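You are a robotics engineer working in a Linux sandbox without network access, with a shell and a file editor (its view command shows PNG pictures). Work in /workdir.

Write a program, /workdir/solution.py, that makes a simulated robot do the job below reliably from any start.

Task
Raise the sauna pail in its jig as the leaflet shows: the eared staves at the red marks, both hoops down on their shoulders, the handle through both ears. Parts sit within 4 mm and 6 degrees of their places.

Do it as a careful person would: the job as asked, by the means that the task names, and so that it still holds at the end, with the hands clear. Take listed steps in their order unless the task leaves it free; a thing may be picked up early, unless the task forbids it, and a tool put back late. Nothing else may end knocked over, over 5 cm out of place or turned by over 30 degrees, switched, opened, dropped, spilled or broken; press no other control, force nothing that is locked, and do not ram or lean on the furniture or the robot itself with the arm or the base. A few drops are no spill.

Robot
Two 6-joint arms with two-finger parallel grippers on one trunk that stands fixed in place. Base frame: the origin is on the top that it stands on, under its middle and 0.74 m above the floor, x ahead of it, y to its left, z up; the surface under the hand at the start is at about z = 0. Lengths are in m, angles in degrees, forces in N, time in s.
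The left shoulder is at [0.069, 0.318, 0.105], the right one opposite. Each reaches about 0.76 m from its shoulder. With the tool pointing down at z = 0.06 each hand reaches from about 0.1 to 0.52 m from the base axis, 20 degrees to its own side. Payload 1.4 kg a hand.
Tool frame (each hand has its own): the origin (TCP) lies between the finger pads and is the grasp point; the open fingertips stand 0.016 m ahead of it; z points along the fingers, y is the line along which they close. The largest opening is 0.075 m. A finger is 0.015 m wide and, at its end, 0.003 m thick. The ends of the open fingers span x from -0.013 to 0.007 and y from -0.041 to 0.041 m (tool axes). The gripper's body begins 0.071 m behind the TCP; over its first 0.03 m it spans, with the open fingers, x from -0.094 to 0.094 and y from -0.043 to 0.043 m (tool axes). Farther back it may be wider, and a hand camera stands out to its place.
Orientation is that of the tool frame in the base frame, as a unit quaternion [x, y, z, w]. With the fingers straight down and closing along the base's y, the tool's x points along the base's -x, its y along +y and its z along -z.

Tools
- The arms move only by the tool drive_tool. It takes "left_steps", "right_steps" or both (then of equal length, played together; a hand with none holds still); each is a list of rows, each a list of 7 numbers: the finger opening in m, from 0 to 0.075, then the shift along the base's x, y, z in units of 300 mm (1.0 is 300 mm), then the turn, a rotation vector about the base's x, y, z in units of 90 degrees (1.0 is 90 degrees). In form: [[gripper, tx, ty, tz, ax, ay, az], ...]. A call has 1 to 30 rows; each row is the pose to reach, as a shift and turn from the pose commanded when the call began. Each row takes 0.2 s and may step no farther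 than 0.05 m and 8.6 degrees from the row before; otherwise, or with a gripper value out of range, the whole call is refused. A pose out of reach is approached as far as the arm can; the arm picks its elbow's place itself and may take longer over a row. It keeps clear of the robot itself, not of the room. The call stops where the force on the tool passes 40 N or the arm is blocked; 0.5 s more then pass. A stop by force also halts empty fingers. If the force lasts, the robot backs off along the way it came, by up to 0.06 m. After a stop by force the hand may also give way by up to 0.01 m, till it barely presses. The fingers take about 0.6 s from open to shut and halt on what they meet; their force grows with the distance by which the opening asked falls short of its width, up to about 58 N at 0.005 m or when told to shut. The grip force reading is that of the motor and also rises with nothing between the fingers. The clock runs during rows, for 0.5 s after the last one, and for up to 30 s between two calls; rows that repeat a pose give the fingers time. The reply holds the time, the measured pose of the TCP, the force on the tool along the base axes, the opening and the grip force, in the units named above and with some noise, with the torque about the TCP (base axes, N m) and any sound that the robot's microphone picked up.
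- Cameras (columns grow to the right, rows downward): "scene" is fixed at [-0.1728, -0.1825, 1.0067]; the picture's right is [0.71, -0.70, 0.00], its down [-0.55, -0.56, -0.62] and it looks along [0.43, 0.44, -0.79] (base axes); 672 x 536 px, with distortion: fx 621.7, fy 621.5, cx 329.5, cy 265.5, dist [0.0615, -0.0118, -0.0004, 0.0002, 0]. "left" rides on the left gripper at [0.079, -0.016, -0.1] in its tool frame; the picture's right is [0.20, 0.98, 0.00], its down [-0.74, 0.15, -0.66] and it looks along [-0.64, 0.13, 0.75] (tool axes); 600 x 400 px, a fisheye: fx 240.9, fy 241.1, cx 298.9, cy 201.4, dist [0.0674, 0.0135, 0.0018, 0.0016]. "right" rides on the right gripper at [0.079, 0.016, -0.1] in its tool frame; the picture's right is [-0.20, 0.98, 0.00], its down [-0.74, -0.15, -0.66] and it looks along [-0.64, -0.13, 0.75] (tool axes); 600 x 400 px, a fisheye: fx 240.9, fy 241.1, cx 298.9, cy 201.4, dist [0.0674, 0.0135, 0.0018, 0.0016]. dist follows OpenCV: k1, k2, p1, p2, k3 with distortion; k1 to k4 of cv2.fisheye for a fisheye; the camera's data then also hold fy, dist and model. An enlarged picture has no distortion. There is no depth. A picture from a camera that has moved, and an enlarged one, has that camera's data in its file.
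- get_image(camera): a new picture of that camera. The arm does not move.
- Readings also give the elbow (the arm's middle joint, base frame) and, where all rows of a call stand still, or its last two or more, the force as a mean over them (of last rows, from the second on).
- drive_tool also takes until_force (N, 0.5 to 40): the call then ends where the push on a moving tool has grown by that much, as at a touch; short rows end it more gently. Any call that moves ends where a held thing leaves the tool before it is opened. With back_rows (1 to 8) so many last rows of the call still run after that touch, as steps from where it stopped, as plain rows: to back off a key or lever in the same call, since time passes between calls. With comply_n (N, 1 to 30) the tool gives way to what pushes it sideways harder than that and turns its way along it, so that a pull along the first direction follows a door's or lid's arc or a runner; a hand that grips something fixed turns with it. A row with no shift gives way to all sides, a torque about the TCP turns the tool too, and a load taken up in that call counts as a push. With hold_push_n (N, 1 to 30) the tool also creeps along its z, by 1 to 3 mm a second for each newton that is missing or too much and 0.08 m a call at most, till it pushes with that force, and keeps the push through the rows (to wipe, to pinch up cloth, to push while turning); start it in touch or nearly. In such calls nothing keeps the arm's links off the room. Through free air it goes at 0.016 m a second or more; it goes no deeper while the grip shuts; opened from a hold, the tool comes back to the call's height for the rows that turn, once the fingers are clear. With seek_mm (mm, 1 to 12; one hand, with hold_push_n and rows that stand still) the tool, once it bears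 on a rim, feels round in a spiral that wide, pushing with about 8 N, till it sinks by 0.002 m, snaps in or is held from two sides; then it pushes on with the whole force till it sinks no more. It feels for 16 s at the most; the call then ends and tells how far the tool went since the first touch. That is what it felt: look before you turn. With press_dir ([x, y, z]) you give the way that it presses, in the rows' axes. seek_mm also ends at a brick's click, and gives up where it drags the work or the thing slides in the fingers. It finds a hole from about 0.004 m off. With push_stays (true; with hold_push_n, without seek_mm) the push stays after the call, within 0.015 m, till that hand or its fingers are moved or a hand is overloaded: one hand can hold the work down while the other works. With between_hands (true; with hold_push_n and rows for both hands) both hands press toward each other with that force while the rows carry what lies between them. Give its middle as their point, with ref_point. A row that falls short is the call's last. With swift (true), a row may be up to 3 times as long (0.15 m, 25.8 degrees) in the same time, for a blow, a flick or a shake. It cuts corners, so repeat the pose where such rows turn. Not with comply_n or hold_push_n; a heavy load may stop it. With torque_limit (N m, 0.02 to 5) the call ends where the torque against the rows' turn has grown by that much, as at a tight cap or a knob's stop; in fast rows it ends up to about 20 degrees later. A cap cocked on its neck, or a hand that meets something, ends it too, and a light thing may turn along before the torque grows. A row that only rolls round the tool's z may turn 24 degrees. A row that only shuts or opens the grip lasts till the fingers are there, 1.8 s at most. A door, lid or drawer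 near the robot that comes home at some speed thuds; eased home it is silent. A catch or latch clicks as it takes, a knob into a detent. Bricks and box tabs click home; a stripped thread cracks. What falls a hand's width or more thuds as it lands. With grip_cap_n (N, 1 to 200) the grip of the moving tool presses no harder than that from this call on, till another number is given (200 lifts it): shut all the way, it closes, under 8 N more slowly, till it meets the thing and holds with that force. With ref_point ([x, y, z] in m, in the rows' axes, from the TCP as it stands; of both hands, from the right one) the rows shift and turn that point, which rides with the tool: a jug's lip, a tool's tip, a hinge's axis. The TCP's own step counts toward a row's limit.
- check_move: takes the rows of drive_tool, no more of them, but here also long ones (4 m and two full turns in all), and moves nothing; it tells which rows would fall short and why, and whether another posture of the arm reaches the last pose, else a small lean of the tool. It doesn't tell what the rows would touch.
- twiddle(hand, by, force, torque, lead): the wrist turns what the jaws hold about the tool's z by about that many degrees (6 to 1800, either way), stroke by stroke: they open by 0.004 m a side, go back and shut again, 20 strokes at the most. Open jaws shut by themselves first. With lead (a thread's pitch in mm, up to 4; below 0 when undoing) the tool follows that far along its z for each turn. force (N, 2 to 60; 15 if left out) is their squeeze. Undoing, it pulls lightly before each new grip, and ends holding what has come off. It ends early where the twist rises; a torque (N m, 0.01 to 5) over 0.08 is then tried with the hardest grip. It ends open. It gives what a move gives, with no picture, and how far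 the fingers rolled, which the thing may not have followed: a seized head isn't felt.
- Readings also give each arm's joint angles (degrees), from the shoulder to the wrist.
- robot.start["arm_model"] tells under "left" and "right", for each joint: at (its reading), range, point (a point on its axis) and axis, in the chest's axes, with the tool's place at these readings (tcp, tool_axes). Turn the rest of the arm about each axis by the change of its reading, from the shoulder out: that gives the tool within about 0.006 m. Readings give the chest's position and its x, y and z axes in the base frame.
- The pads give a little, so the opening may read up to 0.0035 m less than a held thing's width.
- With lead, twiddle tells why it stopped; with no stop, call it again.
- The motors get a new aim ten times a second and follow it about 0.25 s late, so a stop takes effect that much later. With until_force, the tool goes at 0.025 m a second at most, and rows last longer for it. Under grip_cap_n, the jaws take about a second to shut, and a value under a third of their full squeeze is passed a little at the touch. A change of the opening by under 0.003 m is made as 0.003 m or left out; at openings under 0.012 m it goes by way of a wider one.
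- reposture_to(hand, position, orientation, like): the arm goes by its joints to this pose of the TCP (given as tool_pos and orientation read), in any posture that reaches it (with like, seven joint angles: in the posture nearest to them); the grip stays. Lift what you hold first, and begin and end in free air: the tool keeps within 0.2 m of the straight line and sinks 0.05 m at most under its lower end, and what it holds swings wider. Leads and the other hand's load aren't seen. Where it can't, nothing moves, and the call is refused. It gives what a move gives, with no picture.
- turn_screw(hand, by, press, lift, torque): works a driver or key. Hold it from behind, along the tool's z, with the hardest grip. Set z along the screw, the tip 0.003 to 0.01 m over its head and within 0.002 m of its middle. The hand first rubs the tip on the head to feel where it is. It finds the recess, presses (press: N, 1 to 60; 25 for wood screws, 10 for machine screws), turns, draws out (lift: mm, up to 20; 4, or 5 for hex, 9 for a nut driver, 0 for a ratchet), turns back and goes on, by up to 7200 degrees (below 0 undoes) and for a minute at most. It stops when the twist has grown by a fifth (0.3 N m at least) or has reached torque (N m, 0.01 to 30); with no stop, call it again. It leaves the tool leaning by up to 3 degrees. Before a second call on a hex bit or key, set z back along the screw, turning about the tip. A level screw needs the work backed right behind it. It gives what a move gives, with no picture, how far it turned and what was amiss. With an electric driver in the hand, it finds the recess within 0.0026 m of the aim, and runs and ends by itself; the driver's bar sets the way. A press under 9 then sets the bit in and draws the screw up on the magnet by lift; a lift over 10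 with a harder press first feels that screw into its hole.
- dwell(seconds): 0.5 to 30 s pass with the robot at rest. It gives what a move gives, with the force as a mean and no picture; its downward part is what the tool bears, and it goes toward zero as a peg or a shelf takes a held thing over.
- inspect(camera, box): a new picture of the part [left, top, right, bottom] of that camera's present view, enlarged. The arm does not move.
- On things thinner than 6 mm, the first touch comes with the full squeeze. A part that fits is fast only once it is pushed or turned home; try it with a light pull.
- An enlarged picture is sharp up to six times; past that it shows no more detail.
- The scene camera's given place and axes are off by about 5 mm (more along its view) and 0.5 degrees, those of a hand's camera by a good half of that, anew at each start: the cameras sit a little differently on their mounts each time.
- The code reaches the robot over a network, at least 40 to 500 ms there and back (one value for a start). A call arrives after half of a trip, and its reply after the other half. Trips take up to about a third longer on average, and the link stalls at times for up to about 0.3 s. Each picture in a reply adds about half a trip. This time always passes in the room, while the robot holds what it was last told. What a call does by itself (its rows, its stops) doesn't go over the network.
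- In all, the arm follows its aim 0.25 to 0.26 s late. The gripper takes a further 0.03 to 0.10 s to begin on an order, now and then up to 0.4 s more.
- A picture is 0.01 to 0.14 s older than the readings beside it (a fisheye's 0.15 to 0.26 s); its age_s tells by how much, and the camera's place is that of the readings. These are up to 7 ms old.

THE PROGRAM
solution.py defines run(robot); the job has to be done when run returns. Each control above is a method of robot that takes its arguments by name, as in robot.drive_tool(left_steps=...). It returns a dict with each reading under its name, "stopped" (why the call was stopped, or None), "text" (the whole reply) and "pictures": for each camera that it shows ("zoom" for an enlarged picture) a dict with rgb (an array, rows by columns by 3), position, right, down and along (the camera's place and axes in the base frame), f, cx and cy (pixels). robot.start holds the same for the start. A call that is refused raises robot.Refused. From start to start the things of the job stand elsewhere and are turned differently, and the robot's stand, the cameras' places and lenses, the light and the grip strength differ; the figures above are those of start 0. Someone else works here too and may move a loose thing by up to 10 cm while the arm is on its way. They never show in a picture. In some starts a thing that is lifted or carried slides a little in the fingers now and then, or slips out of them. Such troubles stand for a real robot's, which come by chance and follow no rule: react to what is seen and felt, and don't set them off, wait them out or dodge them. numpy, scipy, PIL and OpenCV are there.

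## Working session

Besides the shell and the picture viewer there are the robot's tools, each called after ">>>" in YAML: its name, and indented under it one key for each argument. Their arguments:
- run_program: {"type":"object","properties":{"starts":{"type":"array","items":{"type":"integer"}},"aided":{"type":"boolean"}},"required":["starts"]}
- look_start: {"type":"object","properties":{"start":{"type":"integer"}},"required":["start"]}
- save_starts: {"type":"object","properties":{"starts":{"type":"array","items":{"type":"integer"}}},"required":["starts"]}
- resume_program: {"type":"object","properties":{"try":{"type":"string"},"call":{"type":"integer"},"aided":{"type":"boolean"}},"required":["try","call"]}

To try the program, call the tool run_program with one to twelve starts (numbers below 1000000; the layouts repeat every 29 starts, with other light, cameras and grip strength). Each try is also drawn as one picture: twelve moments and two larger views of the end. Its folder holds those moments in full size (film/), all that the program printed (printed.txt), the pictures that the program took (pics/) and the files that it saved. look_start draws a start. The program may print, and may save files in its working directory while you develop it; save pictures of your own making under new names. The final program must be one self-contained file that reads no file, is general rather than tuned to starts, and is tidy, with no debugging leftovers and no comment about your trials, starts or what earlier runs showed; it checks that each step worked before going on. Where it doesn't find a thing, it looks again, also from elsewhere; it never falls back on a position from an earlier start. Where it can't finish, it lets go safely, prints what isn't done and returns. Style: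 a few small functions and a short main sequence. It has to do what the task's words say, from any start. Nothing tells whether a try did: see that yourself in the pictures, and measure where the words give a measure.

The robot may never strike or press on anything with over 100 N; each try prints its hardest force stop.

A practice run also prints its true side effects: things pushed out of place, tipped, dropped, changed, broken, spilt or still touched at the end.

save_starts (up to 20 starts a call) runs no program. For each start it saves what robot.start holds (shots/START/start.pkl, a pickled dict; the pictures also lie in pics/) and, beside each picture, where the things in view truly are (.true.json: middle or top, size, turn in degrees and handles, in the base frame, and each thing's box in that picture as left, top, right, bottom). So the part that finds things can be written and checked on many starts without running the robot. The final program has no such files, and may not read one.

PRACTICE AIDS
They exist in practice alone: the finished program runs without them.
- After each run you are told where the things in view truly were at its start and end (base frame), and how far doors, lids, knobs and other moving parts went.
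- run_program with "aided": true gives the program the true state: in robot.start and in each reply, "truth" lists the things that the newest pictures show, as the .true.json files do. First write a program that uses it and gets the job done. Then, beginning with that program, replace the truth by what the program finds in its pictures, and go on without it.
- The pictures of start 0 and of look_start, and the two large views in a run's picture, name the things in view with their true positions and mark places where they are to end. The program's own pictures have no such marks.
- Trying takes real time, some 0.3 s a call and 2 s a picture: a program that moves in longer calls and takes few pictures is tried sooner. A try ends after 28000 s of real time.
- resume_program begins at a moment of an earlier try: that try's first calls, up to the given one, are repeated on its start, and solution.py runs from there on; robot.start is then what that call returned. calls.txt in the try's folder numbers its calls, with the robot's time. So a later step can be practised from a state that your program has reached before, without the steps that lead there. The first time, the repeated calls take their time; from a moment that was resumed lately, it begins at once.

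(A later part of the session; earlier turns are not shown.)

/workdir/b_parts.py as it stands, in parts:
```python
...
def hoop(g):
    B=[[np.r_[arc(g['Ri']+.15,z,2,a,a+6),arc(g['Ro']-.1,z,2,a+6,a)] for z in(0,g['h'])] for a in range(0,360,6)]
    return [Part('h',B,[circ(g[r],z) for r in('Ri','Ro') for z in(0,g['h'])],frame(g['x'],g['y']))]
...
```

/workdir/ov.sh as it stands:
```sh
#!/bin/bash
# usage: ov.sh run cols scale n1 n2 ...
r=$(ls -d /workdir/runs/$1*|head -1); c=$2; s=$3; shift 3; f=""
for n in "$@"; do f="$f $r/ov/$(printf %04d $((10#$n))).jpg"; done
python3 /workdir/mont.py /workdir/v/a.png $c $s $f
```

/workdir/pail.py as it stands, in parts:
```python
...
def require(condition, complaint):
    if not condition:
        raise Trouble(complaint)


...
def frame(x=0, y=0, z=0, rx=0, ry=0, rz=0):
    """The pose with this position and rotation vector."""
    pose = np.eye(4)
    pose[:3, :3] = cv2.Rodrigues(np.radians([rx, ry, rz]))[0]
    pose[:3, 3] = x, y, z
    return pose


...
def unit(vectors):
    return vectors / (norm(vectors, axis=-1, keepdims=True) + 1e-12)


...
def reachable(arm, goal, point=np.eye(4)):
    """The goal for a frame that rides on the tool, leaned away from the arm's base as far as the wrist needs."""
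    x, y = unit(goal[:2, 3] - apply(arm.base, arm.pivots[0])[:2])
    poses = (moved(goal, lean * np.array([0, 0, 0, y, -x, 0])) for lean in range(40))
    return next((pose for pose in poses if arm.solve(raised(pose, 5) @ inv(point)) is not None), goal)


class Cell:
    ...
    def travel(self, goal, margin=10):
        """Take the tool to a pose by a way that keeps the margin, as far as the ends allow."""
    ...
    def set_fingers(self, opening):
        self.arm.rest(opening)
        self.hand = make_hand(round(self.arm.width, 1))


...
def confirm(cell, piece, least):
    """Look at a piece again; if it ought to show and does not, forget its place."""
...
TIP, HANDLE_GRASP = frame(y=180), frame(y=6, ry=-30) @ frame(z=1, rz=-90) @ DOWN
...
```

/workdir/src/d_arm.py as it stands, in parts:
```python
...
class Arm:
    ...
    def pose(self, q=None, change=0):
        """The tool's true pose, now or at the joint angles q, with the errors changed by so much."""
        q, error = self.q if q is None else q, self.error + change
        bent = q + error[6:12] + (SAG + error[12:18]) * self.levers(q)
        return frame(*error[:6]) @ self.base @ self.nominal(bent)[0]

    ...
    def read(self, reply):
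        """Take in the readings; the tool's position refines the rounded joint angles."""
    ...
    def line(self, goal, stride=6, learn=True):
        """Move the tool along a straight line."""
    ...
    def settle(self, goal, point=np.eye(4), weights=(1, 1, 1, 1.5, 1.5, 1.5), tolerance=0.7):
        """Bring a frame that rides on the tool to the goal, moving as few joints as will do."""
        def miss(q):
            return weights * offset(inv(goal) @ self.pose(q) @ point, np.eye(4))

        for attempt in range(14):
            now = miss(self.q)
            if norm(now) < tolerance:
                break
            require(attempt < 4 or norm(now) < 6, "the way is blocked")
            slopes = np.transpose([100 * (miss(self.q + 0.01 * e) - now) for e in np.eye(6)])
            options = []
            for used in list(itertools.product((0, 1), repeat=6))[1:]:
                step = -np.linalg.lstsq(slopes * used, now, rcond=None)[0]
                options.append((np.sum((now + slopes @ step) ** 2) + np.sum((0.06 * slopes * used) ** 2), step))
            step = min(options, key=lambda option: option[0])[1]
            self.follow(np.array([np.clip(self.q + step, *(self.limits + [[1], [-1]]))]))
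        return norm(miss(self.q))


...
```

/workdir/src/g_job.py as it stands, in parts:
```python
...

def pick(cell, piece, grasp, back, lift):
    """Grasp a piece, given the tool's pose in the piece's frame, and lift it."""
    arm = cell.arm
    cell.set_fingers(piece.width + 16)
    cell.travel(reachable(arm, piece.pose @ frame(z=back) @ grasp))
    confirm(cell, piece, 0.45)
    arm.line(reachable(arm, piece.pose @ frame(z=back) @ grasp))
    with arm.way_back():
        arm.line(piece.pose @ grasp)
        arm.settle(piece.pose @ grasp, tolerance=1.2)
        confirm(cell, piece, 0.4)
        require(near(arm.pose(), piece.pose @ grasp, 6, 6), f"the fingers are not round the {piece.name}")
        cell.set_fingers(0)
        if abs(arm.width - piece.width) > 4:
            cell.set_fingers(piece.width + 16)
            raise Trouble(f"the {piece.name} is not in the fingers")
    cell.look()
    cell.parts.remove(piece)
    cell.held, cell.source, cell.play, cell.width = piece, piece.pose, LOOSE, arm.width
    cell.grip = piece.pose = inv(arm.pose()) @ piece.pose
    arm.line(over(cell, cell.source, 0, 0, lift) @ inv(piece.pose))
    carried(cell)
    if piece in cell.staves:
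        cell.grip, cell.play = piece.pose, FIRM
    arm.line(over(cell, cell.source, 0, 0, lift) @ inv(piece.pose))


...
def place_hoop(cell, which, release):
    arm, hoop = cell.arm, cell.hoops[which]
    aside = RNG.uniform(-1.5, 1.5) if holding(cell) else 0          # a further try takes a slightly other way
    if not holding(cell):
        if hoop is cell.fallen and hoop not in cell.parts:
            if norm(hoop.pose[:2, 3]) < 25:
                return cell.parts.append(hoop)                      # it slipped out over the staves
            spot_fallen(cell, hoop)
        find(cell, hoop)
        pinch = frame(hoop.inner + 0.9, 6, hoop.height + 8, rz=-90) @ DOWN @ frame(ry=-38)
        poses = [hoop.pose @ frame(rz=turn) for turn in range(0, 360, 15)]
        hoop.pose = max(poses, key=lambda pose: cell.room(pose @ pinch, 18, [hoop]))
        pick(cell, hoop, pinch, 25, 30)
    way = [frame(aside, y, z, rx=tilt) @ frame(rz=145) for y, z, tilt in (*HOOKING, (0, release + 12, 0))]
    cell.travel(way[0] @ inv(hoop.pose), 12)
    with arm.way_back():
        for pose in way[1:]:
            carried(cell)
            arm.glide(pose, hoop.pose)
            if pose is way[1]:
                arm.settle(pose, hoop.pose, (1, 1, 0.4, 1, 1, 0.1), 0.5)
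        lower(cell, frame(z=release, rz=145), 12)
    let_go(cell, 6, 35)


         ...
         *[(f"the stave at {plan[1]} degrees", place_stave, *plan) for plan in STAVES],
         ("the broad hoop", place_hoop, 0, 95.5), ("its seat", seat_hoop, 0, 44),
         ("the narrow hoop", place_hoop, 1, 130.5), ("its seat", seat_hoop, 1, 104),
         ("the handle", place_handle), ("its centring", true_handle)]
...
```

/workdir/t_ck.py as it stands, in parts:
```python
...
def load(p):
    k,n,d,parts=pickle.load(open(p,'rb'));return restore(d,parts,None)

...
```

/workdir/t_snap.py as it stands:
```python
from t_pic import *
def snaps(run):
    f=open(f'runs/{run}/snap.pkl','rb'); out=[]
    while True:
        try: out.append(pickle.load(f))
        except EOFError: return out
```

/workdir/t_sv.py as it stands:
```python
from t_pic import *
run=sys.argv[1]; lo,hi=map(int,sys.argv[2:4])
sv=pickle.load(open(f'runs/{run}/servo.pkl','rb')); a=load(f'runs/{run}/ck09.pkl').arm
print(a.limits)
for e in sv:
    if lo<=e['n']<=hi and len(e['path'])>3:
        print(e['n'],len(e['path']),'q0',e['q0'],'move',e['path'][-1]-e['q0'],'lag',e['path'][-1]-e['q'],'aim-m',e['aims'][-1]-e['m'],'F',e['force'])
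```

```bash
cd /workdir && python3 - <<'E'
p='src/g_job.py'; s=open(p).read()
s=s.replace('''def pick(cell, piece, grasp, back, lift):
    """Grasp a piece, given the tool's pose in the piece's frame, and lift it."""
    arm = cell.arm
    cell.set_fingers(piece.width + 16)
    cell.travel(reachable(arm, piece.pose @ frame(z=back) @ grasp))
    confirm(cell, piece, 0.45)
    arm.line(reachable(arm, piece.pose @ frame(z=back) @ grasp))
''','''def backed(arm, pose, distance):
    """A pose of the tool drawn back upward, in the plane between the fingers."""
    across = pose[:3, 1]
    return reachable(arm, frame(*distance * unit((0, 0, 1) - across * across[2])) @ pose)


def pick(cell, piece, grasp, back, lift):
    """Grasp a piece, given the tool's pose in the piece's frame, and lift it."""
    arm = cell.arm
    cell.set_fingers(piece.width + 16)
    cell.travel(backed(arm, piece.pose @ grasp, back))
    confirm(cell, piece, 0.45)
    arm.settle(backed(arm, piece.pose @ grasp, back), tolerance=3)
''')
s=s.replace('''        pinch = frame(hoop.inner + 0.9, 6, hoop.height + 8, rz=-90)''','''        pinch = frame(hoop.inner + 0.9, 6, hoop.height + 4, rz=-90)''')
s=s.replace('place_hoop, 0, 95.5)','place_hoop, 0, 98.5)').replace('place_hoop, 1, 130.5)','place_hoop, 1, 133)')
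open(p,'w').write(s)
p='src/d_arm.py'; s=open(p).read()
s=s.replace('''        for attempt in range(14):
            now = miss(self.q)
            if norm(now) < tolerance:
                break
            require(attempt < 4 or norm(now) < 6, "the way is blocked")
''','''        misses = []
        for attempt in range(14):
            now = miss(self.q)
            misses.append(norm(now))
            if misses[-1] < tolerance * max(1, attempt / 4):
                break
            require(attempt < 4 or min(misses[-3:]) < 6, "the way is blocked")
''')
open(p,'w').write(s)
E
grep -n "settle" src/g_job.py; python3 t_sv.py 035_start31 660 675 | cut -c1-200; ./ov.sh 035_start31 2 0.7 647 648 663 664
```

```text
21:    arm.settle(backed(arm, piece.pose @ grasp, back), tolerance=3)
24:        arm.settle(piece.pose @ grasp, tolerance=1.2)
80:        arm.settle(above, piece.pose, (1, 1, 0.5, 1.2, 1.2, 1))
127:            arm.settle(raised(seat, height), bottom.pose, (1, 1, 0.6, 0.7, 0.7, 0.8), 0.45)
149:    arm.settle(over(cell, seat, 5, 0, 23), stave.pose, (1, 1, 0.5, 1.2, 1.2, 1), 1)
176:                arm.settle(pose, hoop.pose, (1, 1, 0.4, 1, 1, 0.1), 0.5)
194:        arm.settle(above)
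251:        arm.settle(goal, handle.pose @ TIP, (1, 0.7, 1, 2, 0.3, 2), 0.6)
268:    arm.settle(ear_line(cell) @ frame(y=86), handle.pose @ TIP, (0.5, 0.7, 0.5, 1, 0.1, 1), 1.2)
287:    arm.settle(pose @ frame(z=-25), tolerance=1.5)
291:        arm.settle(pose, weights=(0.5, 1, 0.7, 0.7, 0.3, 0.3), tolerance=0.9)
[[-148.  -88.   25.  -88.    2. -118.]
 [ 173.  118.  175.   88.  178.  118.]]
```

View /workdir/v/a.png

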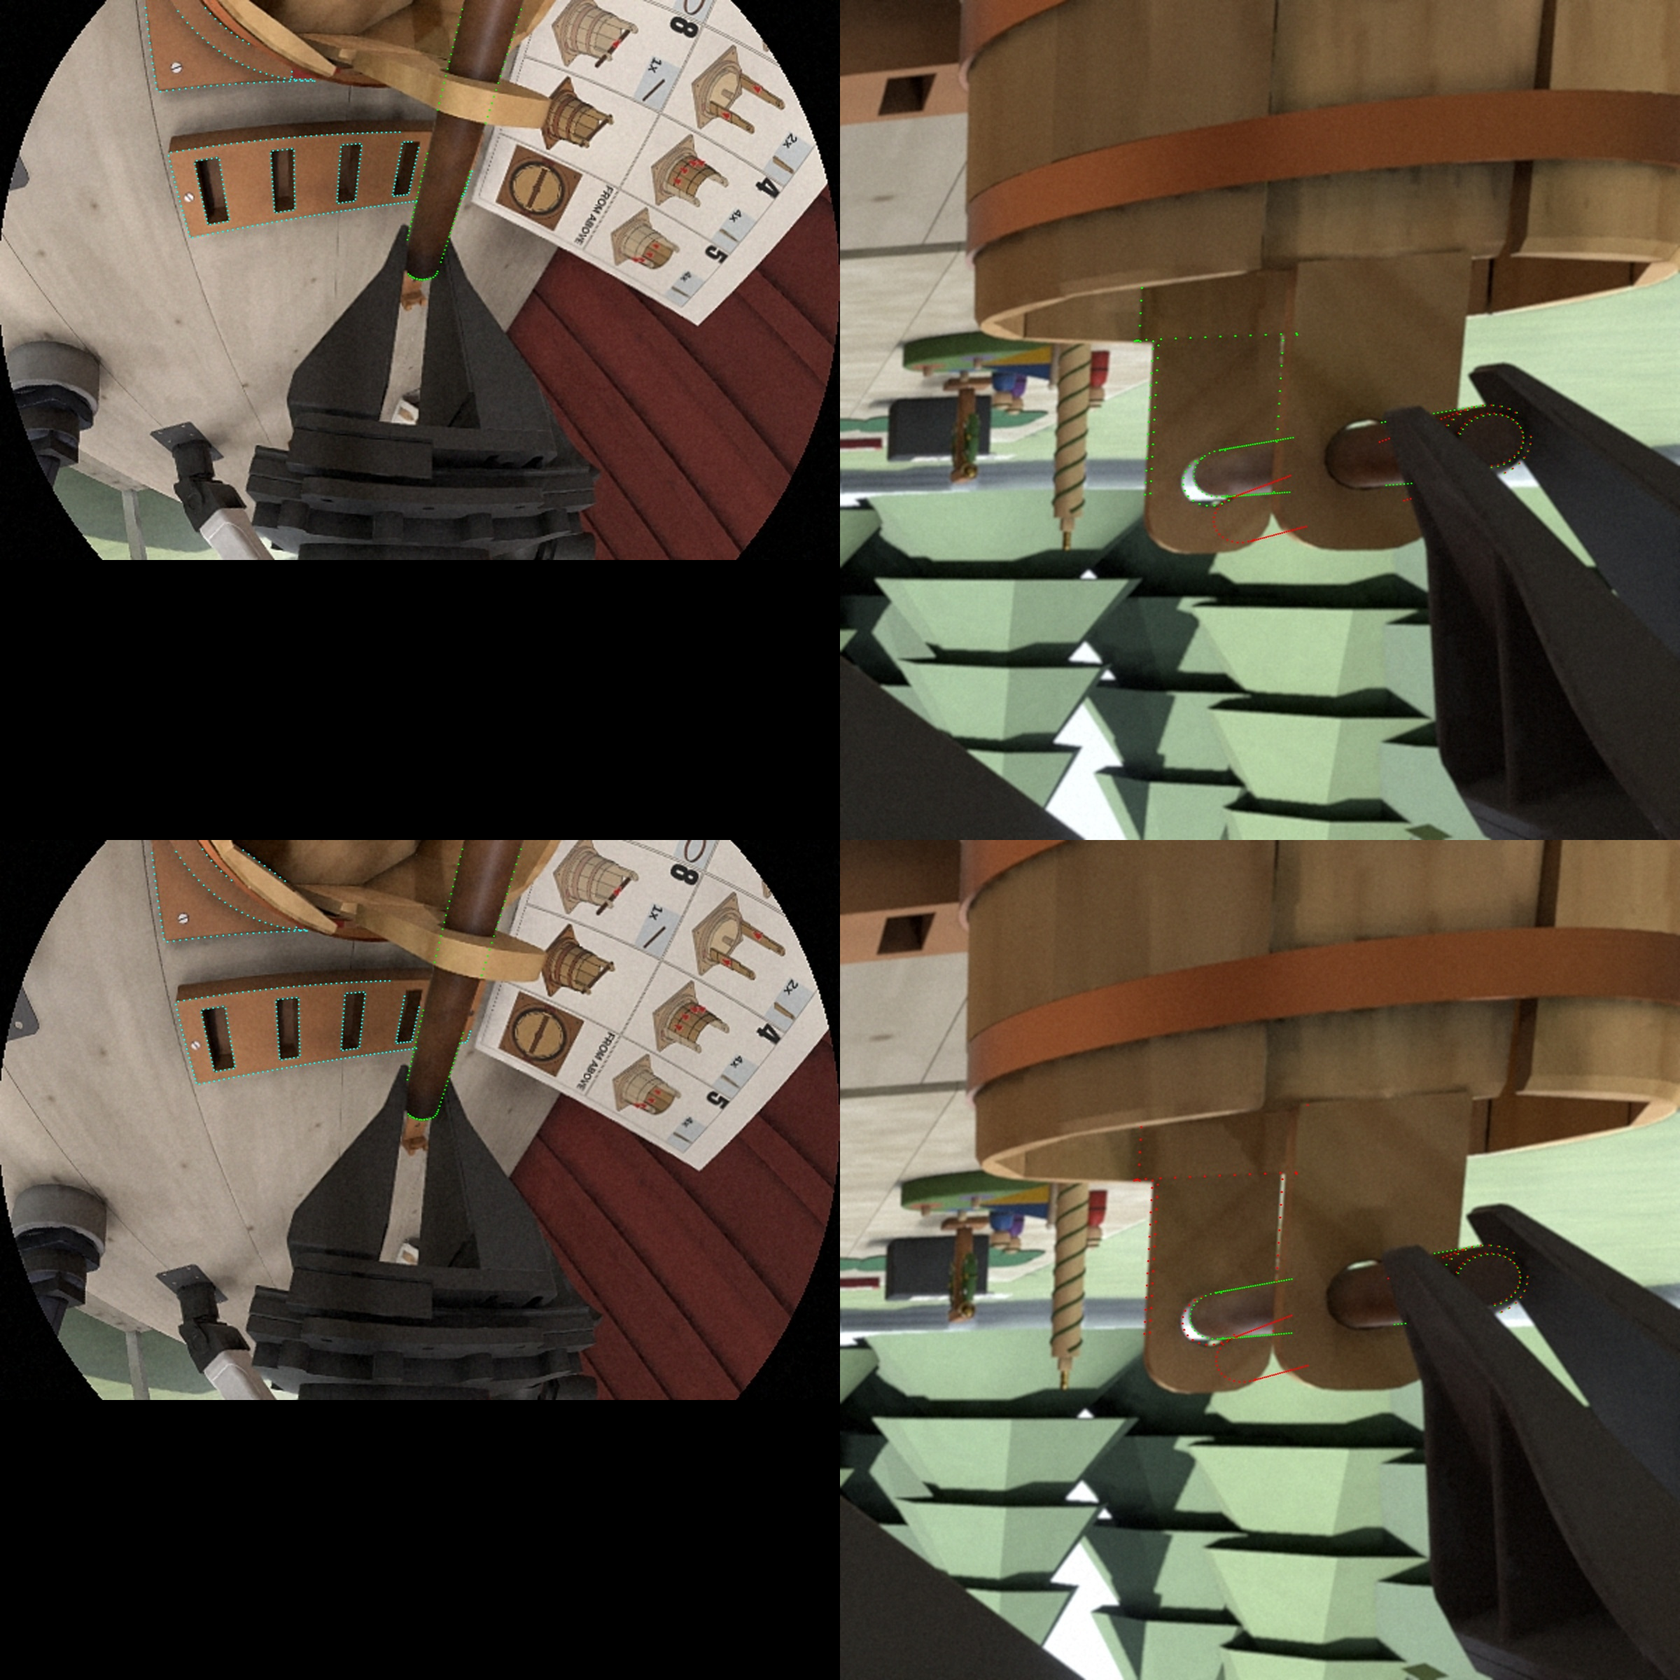

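```bash
cd /workdir && cat > t_hd.py <<'E'
from t_snap import *
run=sys.argv[1]; ck=int(sys.argv[2]); lo,hi=map(int,sys.argv[3:5])
sv=pickle.load(open(f'runs/{run}/servo.pkl','rb')); c=load(f'runs/{run}/ck{ck:02d}.pkl'); a=c.arm
sn=[e for e in snaps(run) if e['held'] and e['n']<=lo+3 and e['fisheye']][-1]
held=sn['poses'][sn['part']]; true=inv(sn['world'])@sn['tool']
q=[e for e in sv if e['n']<sn['n']][-1]['q']; fix=true@inv(a.pose(q))
for e in sv:
    if lo<=e['n']<=hi:
        f=lambda q:(lambda P:np.r_[(P@TIP)[:3,3],P[:3,3]])(fix@a.pose(q)@held)
        print(e['n'],'aim',f(e['path'][-1]),'got',f(e['q']),'F',e['force'],'lag',e['path'][-1]-e['q'])
E
python3 t_hd.py 035_start31 17 640 676 | cut -c1-220; echo; python3 t_hd.py 035_start31 17 786 801 | cut -c1-220
```

```text
640 aim [   0.81   37.37  181.4    -1.05 -142.62  181.64] got [   1.81   35.65  181.06   -1.46 -144.32  181.68] F [ 0.8 -1.6  0.9] lag [-0.23 -0.02  0.06  0.    0.23  0.13]
641 aim [   0.83   40.36  181.39   -1.03 -139.63  181.64] got [   1.32   39.59  181.06   -1.31 -140.39  181.34] F [ 0.6 -1.7  0.6] lag [-0.12 -0.01 -0.04  0.02  0.1   0.09]
642 aim [   0.86   43.35  181.39   -1.   -136.64  181.64] got [   0.76   43.4   180.84   -2.12 -136.58  181.33] F [ 0.8 -1.9  0. ] lag [-0.04  0.37 -0.29  0.04  0.18  0.24]
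643 aim [   0.88   46.34  181.39   -0.97 -133.65  181.64] got [  -0.06   46.09  180.87   -1.21 -133.91  181.45] F [-0.1 -1.1 -2.2] lag [-0.08 -0.05  0.02 -0.03 -0.03 -0.33]
644 aim [   0.91   49.33  181.39   -0.94 -130.66  181.64] got [   1.1    48.85  180.31   -1.28 -131.13  181.28] F [-0.1 -2.3 -0.6] lag [ 0.07  0.09 -0.08  0.05  0.33  0.1 ]
645 aim [   0.93   52.32  181.39   -0.91 -127.67  181.64] got [   1.61   52.87  180.52   -0.42 -127.12  180.92] F [ 0.7 -2.5 -0.1] lag [ 0.4  -0.19  0.08 -0.07  0.4   0.32]
646 aim [   0.96   55.31  181.39   -0.87 -124.68  181.64] got [   0.63   54.66  180.4    -0.69 -125.33  181.04] F [ 0.6 -2.   0.1] lag [-0.05 -0.19  0.04  0.04  0.06 -0.28]
649 aim [   0.01   60.22  182.15   -1.42 -119.77  180.7 ] got [   0.74   59.02  180.88   -0.83 -120.97  180.83] F [-0.5 -1.5 -1.6] lag [ 0.06  0.02 -0.01  0.29  0.34 -0.07]
650 aim [   0.09   60.39  182.17   -1.35 -119.6   180.75] got [   0.85   59.73  181.62   -1.82 -120.24  180.35] F [ 0.1  0.1 -2.7] lag [ 0.   -0.01  0.01 -0.11  0.32  0.29]
651 aim [  -0.     60.45  182.13   -1.69 -119.54  180.56] got [   0.66   59.68  181.48   -1.86 -120.3   180.36] F [-0.6 -0.1 -1. ] lag [0.   0.   0.01 0.   0.28 0.15]
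652 aim [   0.     60.43  182.14   -1.67 -119.56  180.6 ] got [   0.46   59.63  181.33   -1.89 -120.35  180.38] F [-0.1  0.  -1.2] lag [0.   0.   0.01 0.   0.3  0.09]
653 aim [   0.     60.41  182.16   -1.65 -119.58  180.65] got [   0.44   59.74  181.47   -1.84 -120.25  180.43] F [ 0.4  0.2 -1.3] lag [ 0.    0.    0.   -0.    0.25  0.1 ]
654 aim [   0.     60.41  182.16   -1.65 -119.58  180.65] got [   0.25   59.77  181.41   -1.84 -120.22  180.43] F [-0.5  0.3 -1.6] lag [ 0.   -0.    0.    0.    0.24  0.03]
655 aim [   0.15   60.37  182.2    -1.62 -119.61  180.66] got [   0.22   59.8   181.49   -1.85 -120.18  180.5 ] F [ 0.2 -0.3 -1. ] lag [ 0.    0.01  0.   -0.01  0.22  0.  ]
656 aim [   0.13   60.36  182.21   -1.65 -119.62  180.71] got [   0.22   59.8   181.49   -1.85 -120.18  180.5 ] F [-0.2 -0.5 -1.5] lag [0.   0.   0.   0.   0.21 0.  ]
657 aim [   0.13   60.36  182.21   -1.65 -119.62  180.71] got [   0.22   59.8   181.49   -1.85 -120.18  180.5 ] F [-0.1 -1.1 -1.3] lag [0.   0.   0.   0.   0.21 0.  ]
658 aim [   0.13   60.36  182.21   -1.65 -119.62  180.71] got [   0.27   59.78  181.5    -1.81 -120.2   180.51] F [ 0.2  0.2 -1.5] lag [ 0.   -0.01  0.    0.01  0.21  0.  ]
659 aim [   0.17   60.34  182.22   -1.6  -119.64  180.72] got [   0.27   59.78  181.5    -1.81 -120.2   180.51] F [ 0.8 -0.9 -1.3] lag [0.   0.   0.   0.   0.21 0.  ]
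660 aim [   0.17   60.34  182.22   -1.6  -119.64  180.72] got [   0.28   59.78  181.56   -1.8  -120.21  180.58] F [ 0.1 -0.4 -1. ] lag [ 0.    0.01  0.01 -0.    0.21  0.  ]
661 aim [   0.19   60.32  182.25   -1.6  -119.67  180.79] got [   0.28   59.78  181.56   -1.8  -120.21  180.58] F [ 0.3  0.3 -1.9] lag [0.  0.  0.  0.  0.2 0. ]
662 aim [   0.19   60.32  182.25   -1.6  -119.67  180.79] got [   0.28   59.78  181.56   -1.8  -120.21  180.58] F [-1.1 -0.3 -1. ] lag [0.  0.  0.  0.  0.2 0. ]
665 aim [   0.28   62.7   181.66   -1.7  -117.29  180.56] got [   0.19   61.96  181.28   -1.3  -118.03  180.67] F [ 0.3 -1.9  0.3] lag [-0.01 -0.28  0.26 -0.09  0.12 -0.25]
666 aim [   0.28   65.62  181.77   -1.6  -114.37  180.54] got [   0.57   65.06  181.61   -1.56 -114.93  180.44] F [ 0.8 -1.1  1.3] lag [-0.04 -0.16  0.14 -0.1   0.1  -0.01]
667 aim [   0.28   68.54  181.88   -1.5  -111.45  180.52] got [  -0.02   69.48  181.82   -2.49 -110.5   179.93] F [ 0.5 -2.5  0.6] lag [ 0.03  0.38 -0.39  0.04 -0.05  0.32]
668 aim [   0.27   71.45  181.99   -1.4  -108.53  180.5 ] got [   0.23   71.6   181.99   -1.53 -108.39  180.37] F [-2.1 -0.4 -2.6] lag [ 0.01  0.01 -0.02 -0.03 -0.    0.04]
669 aim [   0.27   74.37  182.1    -1.3  -105.61  180.48] got [   0.16   72.97  181.99   -2.36 -107.01  180.54] F [-0.4 -2.3  0.3] lag [-0.48  0.33 -0.25  0.12 -0.13 -0.14]
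670 aim [   0.27   77.29  182.2    -1.2  -102.69  180.45] got [   1.24   76.19  181.88   -1.36 -103.78  180.32] F [-1.7 -2.5 -1.8] lag [-0.12 -0.04  0.04 -0.04  0.21  0.16]
671 aim [  0.27  80.21 182.31  -1.1  -99.77 180.43] got [   1.83   77.61  181.42   -0.86 -102.37  180.53] F [ 0.4 -4.1  0.8] lag [-0.26 -0.25  0.26 -0.04  0.4  -0.03]
672 aim [  0.27  83.13 182.42  -1.   -96.85 180.41] got [   2.59   79.24  179.11   -0.58 -100.72  180.87] F [ 0.3 -5.4  1.1] lag [0.04 0.15 0.05 0.39 1.24 0.06]
673 aim [  0.26  86.05 182.53  -0.9  -93.93 180.39] got [  2.49  80.87 179.74  -0.45 -99.1  181.09] F [ 0.1 -5.   0.5] lag [-0.42 -0.06  0.22  0.31  0.94 -0.36]
674 aim [   2.35   76.91  179.79   -0.43 -103.06  181.13] got [  -0.23   78.46  179.75   -1.69 -101.54  179.71] F [-0.3  1.  -1.8] lag [-0.09 -0.12 -0.11 -0.37 -0.45 -0.33]
675 aim [   2.21   72.95  179.83   -0.41 -107.02  181.17] got [  -0.07   74.49  179.91   -2.22 -105.49  180.4 ] F [-0.5  2.3 -2.1] lag [-0.02  0.26 -0.23 -0.32 -0.22 -0.06]
676 aim [   2.07   68.99  179.86   -0.39 -110.99  181.21] got [   0.77   69.78  179.83   -1.67 -110.2   180.15] F [-0.9  1.2 -2.1] lag [-0.09 -0.   -0.11 -0.32 -0.18 -0.02]

787 aim [  -0.71   60.47  180.92   -2.93 -119.52  180.37] got [   0.22   61.19  180.78   -2.38 -118.8   180.28] F [ 0.   0.1 -1. ] lag [ 0.3   0.08 -0.1   0.15  0.18  0.39]
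788 aim [  -0.69   60.44  180.98   -2.78 -119.55  180.44] got [  -0.93   60.06  180.82   -3.62 -119.92  180.34] F [ 0.   0.1 -0.9] lag [-0.12  0.1  -0.03 -0.13  0.09  0.03]
791 aim [  -0.79   62.91  180.82   -3.46 -117.07  180.3 ] got [  -1.1    62.89  180.86   -3.66 -117.09  180.46] F [ 1.2 -2.   1.9] lag [-0.06  0.12 -0.07  0.05 -0.06 -0.08]
792 aim [  -0.65   65.75  180.82   -3.29 -114.23  180.26] got [  -0.88   65.26  181.54   -3.7  -114.71  180.26] F [ 1.2 -2.7  1.6] lag [-0.36 -0.01 -0.03 -0.05 -0.34 -0.16]
793 aim [  -0.51   68.59  180.83   -3.13 -111.39  180.21] got [  -0.24   69.52  181.9    -3.47 -110.45  180.11] F [ 0.6 -1.7  1.1] lag [-0.01  0.12 -0.14 -0.07 -0.22  0.33]
794 aim [  -0.38   71.44  180.83   -2.96 -108.54  180.17] got [  -0.76   72.11  181.68   -3.22 -107.87  180.14] F [-0.3 -2.1  1.8] lag [-0.05 -0.02  0.   -0.14 -0.25  0.02]
795 aim [  -0.24   74.28  180.83   -2.8  -105.7   180.13] got [  -0.7    74.76  181.32   -3.2  -105.21  179.89] F [ 1.  -2.5  1.1] lag [-0.04 -0.07  0.04 -0.2  -0.15  0.01]
796 aim [  -0.1    77.12  180.84   -2.64 -102.86  180.09] got [  -1.08   77.81  181.11   -3.22 -102.17  179.79] F [ 1.3 -0.7  1.8] lag [-0.11  0.18 -0.22  0.02 -0.29 -0.11]
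797 aim [   0.03   79.97  180.84   -2.47 -100.01  180.04] got [ -0.7   81.35 180.6   -1.99 -98.65 179.73] F [-0.3 -1.2 -0.8] lag [ 0.35 -0.16  0.07 -0.05  0.01 -0.05]
798 aim [  0.17  82.81 180.84  -2.31 -97.17 180.  ] got [ -0.48  82.29 180.88  -2.86 -97.7  180.95] F [ 0.8 -1.9  0.9] lag [-0.05  0.16  0.13 -0.12  0.16 -0.19]
799 aim [  0.31  85.66 180.84  -2.14 -94.32 179.96] got [ -0.67  86.33 180.79  -2.34 -93.66 179.96] F [ 0.4 -0.8  0.8] lag [ 0.14 -0.08  0.11 -0.18  0.01 -0.13]
```

```bash
cd /workdir && awk '/^== 4 /,/^== 5 /' runs/035_start43/log.txt | grep -v "route" | awk '/eared stave/{ if ($1!=last) print; last=$1; next} !/jig/{print}' | cut -c1-150 | head -90; grep -A3 -B8 "right camera" runs/035_start35/log.txt | cut -c1-150; grep -h -B0 "jig 0.* n7[0-9][0-9] \[.*[3-9]\.[0-9]* .*1\.[0-9]* " runs/035_start*/log.txt | head -20
```

```text
== 4 the stave at 270 degrees: call 90, 484s
   [94] eared stave 0.68 n139 [-0.09 -0.   -0.03 -0.    0.12 -0.65]
   settle 1.00 in 2
   [99] eared stave 0.70 n169 [-0.09 -0.07 -0.12  0.01 -0.09  0.18]
   near True [-0.85 -1.04 -0.16  0.1   0.08  0.19] 6 6
   width 6.2
   [104] eared stave 0.44 n166 [ 0.07 -0.36  0.02  0.2  -0.02 -0.72]
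   [103] eared stave 0.70 n127 [ 0.01 -1.19 -0.08 -0.26  0.04 -0.01]
   [109] eared stave 0.00 n62 [0. 0. 0. 0. 0. 0.]
   [108] eared stave 0.31 n127 [ 0.64  0.06  0.18  0.61 -0.03 -0.15]
   SLID at call 109 eared stave [ 6.23 -0.11  4.15  0.44 -4.49 -0.51]
   settle 0.87 in 4
   [115] eared stave 0.00 n78 [0. 0. 0. 0. 0. 0.]
   [114] eared stave 0.67 n134 [ 0.26 -0.05  0.11  0.1  -0.02  0.1 ]
   settle 0.69 in 4
   [121] eared stave 0.00 n77 [0. 0. 0. 0. 0. 0.]
   [120] eared stave 0.65 n134 [ 0.29 -0.09  0.11  0.12 -0.03  0.15]
   near True [ 0.81  0.68 -0.5  -0.03  0.16 -0.17] 3 2.5
   [124] eared stave 0.00 n58 [0. 0. 0. 0. 0. 0.]
   [123] eared stave 0.65 n134 [ 0.22 -0.05  0.08 -0.3   0.01 -0.02]
   near False [-1.49  3.67 11.65  1.95  0.07  0.39] 4 3
   [128] eared stave 0.00 n75 [0. 0. 0. 0. 0. 0.]
   [127] eared stave 0.60 n134 [ 0.28 -0.14  0.03 -0.38  0.01  0.07]
   settle 0.43 in 4
   [134] eared stave 0.00 n74 [0. 0. 0. 0. 0. 0.]
   [133] eared stave 0.66 n135 [ 0.51 -0.19  0.08 -0.27  0.02  0.12]
   SLID at call 134 eared stave [ 2.24  0.05  4.35 -0.13  0.72  0.12]
   near False [-0.07 -0.59 -4.47 -0.63 -0.15 -0.07] 3 2.5
   [136] eared stave 0.00 n77 [0. 0. 0. 0. 0. 0.]
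   [135] eared stave 0.75 n134 [-0.15  0.02  0.   -0.   -0.01 -0.02]
   settle 0.57 in 5
   [143] eared stave 0.00 n79 [0. 0. 0. 0. 0. 0.]
   [142] eared stave 0.72 n134 [-0.15 -0.01  0.    0.07 -0.    0.03]
   near True [-0.21  0.46  0.14 -0.26 -0.   -0.28] 3 2.5
   [146] eared stave 0.00 n61 [0. 0. 0. 0. 0. 0.]
   [145] eared stave 0.71 n133 [-0.26  0.11 -0.07 -0.04 -0.01 -0.1 ]
   near False [-2.09  1.62  7.71  0.82  0.19  0.44] 4 3
   [151] eared stave 0.00 n77 [0. 0. 0. 0. 0. 0.]
   [150] eared stave 0.72 n134 [-0.1   0.02  0.    0.07 -0.    0.01]
   settle 0.58 in 2
   [155] eared stave 0.00 n78 [0. 0. 0. 0. 0. 0.]
   [154] eared stave 0.75 n134 [-0.09  0.09  0.02 -0.12  0.   -0.15]
   near True [-0.38 -0.43 -0.58 -0.26  0.04  0.34] 3 2.5
   [158] eared stave 0.00 n59 [0. 0. 0. 0. 0. 0.]
   [157] eared stave 0.69 n134 [-0.02  0.    0.07 -0.02 -0.02  0.01]
   near False [-0.21  0.74  5.82  0.52  0.01 -0.32] 4 3
   [163] eared stave 0.00 n79 [0. 0. 0. 0. 0. 0.]
   [162] eared stave 0.70 n134 [-0.09  0.09  0.04 -0.15 -0.01 -0.16]
   settle 0.56 in 1
   [166] eared stave 0.00 n77 [0. 0. 0. 0. 0. 0.]
   [165] eared stave 0.68 n134 [-0.12 -0.02  0.    0.    0.   -0.  ]
   near True [-0.36 -0.48 -0.69 -0.23  0.   -0.06] 3 2.5
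   [169] eared stave 0.00 n61 [0. 0. 0. 0. 0. 0.]
   [168] eared stave 0.66 n134 [-0.07  0.11  0.01 -0.19 -0.   -0.16]
   near False [-1.76  2.17  5.7   0.84  0.3   0.38] 4 3
   [179] eared stave 0.71 n217 [-0.24  0.64  0.13 -0.19 -0.06  0.24]
   [178] eared stave 0.63 n139 [-0.37  0.17 -0.3  -0.02  0.02  0.51]
   SLID at call 179 eared stave [-0.21  0.17  0.69  0.01 -0.46  0.06]
   [183] eared stave 0.00 n83 [0. 0. 0. 0. 0. 0.]
   [182] eared stave 0.75 n136 [ 0.04 -0.07 -0.03  0.01  0.01  0.08]
   settle 0.57 in 2
   [187] eared stave 0.00 n81 [0. 0. 0. 0. 0. 0.]
   [186] eared stave 0.74 n135 [-0.16 -0.   -0.12  0.    0.    0.02]
   settle 0.35 in 7
   [196] eared stave 0.00 n81 [0. 0. 0. 0. 0. 0.]
   [195] eared stave 0.71 n136 [ 0.03 -0.11 -0.01 -0.02  0.01  0.1 ]
   near True [-0.07  0.37  0.24  0.2   0.26 -0.05] 3 2.5
   [199] eared stave 0.00 n58 [0. 0. 0. 0. 0. 0.]
   [198] eared stave 0.74 n136 [-0.05 -0.09 -0.03  0.07  0.01  0.12]
   near True [-0.55  0.3  -1.52 -0.18  0.08 -0.26] 4 3
   [203] eared stave 0.74 n131 [-0.15  0.21  0.17 -0.4  -0.04  0.33]
   near True [-0.15  0.21  0.17 -0.4  -0.04  0.33] 3 4
== 5 the stave at 126 degrees: call 203, 1083s
   near True [ 1.92 -0.61  3.51 -0.04 -0.32 -0.06] 6 6
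   width 12.3
   [582] handle 0.83 n111 [-0.4  -0.5  -0.3  -0.06 -0.01 -0.17]
   [582] handle 0.81 n104 [-3.02  0.27  2.26  0.01  1.36 -0.64]
   [582] handle 0.83 n106 [ 3.46  1.44 -9.53 -0.15  0.45 -0.24]
   [582] handle 0.00 n99 [ -0.1    0.18 -13.58   0.7    9.36  -1.81]
   route 33 rows 0.2s
   [587] jig 0.42 n782 [35.72 -1.4  -4.92 -2.88  0.95  4.81]
   TROUBLE at call 587: the right camera does not find the jig
   route 35 rows 0.8s
   [592] jig 0.87 n655 [ 0.1   0.23 -0.01  0.07 -0.17 -0.09]
   [592] eared stave 0.76 n164 [ 0.11 -0.12  0.04 -0.03 -0.31 -0.6 ]
   [591] jig 0.78 n793 [-6.45 -2.75  4.42 -0.24  1.48  1.3 ]
--
   [725] jig 0.78 n792 [-6.49 -1.83  3.9  -0.2   1.49  1.2 ]
--
   [587] jig 0.42 n782 [35.72 -1.4  -4.92 -2.88  0.95  4.81]
--
   [5] jig 0.80 n735 [ 5.3   1.1   0.84  1.02 -0.03  0.35]
--
   [5] jig 0.83 n764 [-6.24 -3.69  0.08 -2.97 -1.43  3.89]
--
   [2] jig 0.88 n725 [3.39 7.82 6.5  1.01 6.25 4.79]
```

```bash
cd /workdir; ls; wc -l src/*; cat build.sh
```

```text
AB.pkl
__pycache__
ana1.py
ana2.py
ana3.py
b_all.py
b_jig.py
b_parts.py
b_stave.py
ba0.pkl
ba0.py
ba1.pkl
ba1.py
ba2.py
build.sh
bundle.py
cams.pkl
cfg.json
dev.py
fing.py
fing2.py
geo0.py
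gs.pkl
kin.py
mont.py
old
ov.sh
pail.py
pics
runs
scenecams.pkl
shots
snap.pkl
solution.py
src
start0
t1.py
t2.py
t_b1.py
t_ck.py
t_cl.py
t_cover.py
t_d1.py
t_d2.py
t_d3.py
t_dr.py
t_g4.py
t_gam.py
t_grasp.py
t_grasp2.py
t_grasp3.py
t_gs.py
t_h1.py
t_h2.py
t_h3.py
t_h4.py
t_h5.py
t_hand.py
t_hd.py
t_hg.py
t_hoop.py
t_hp.py
t_lead.py
t_lead2.py
t_lead3.py
t_leaf.py
t_leaf2.py
t_leaf3.py
t_lim.py
t_m2.py
t_m3.py
t_m4.py
t_m5.py
t_mock.py
t_off.py
t_pic.py
t_pin.py
t_press.py
t_q.py
t_rod.py
t_rod2.py
t_rod3.py
t_rod4.py
t_scene.py
t_scene2.py
t_seat.py
t_seat2.py
t_servo.py
t_show.py
t_sl.py
t_snap.py
t_st.py
t_sv.py
t_sv2.py
t_sv3.py
t_v.py
v
vis0.py
x_drop.py
x_metro.py
x_pinch.py
x_snap.py
  143 src/a_geo.py
  102 src/b_models.py
  144 src/c_vision.py
  220 src/d_arm.py
  152 src/e_cell.py
  108 src/f_find.py
  352 src/g_job.py
  120 src/z_dev.py
 1341 total
#!/bin/sh
cd /workdir; cat src/[a-y]_*.py > pail.py; cat pail.py src/z_dev.py > solution.py
[ -n "$1" ] && echo "$1" > cfg.json; python3 -m py_compile solution.py
```

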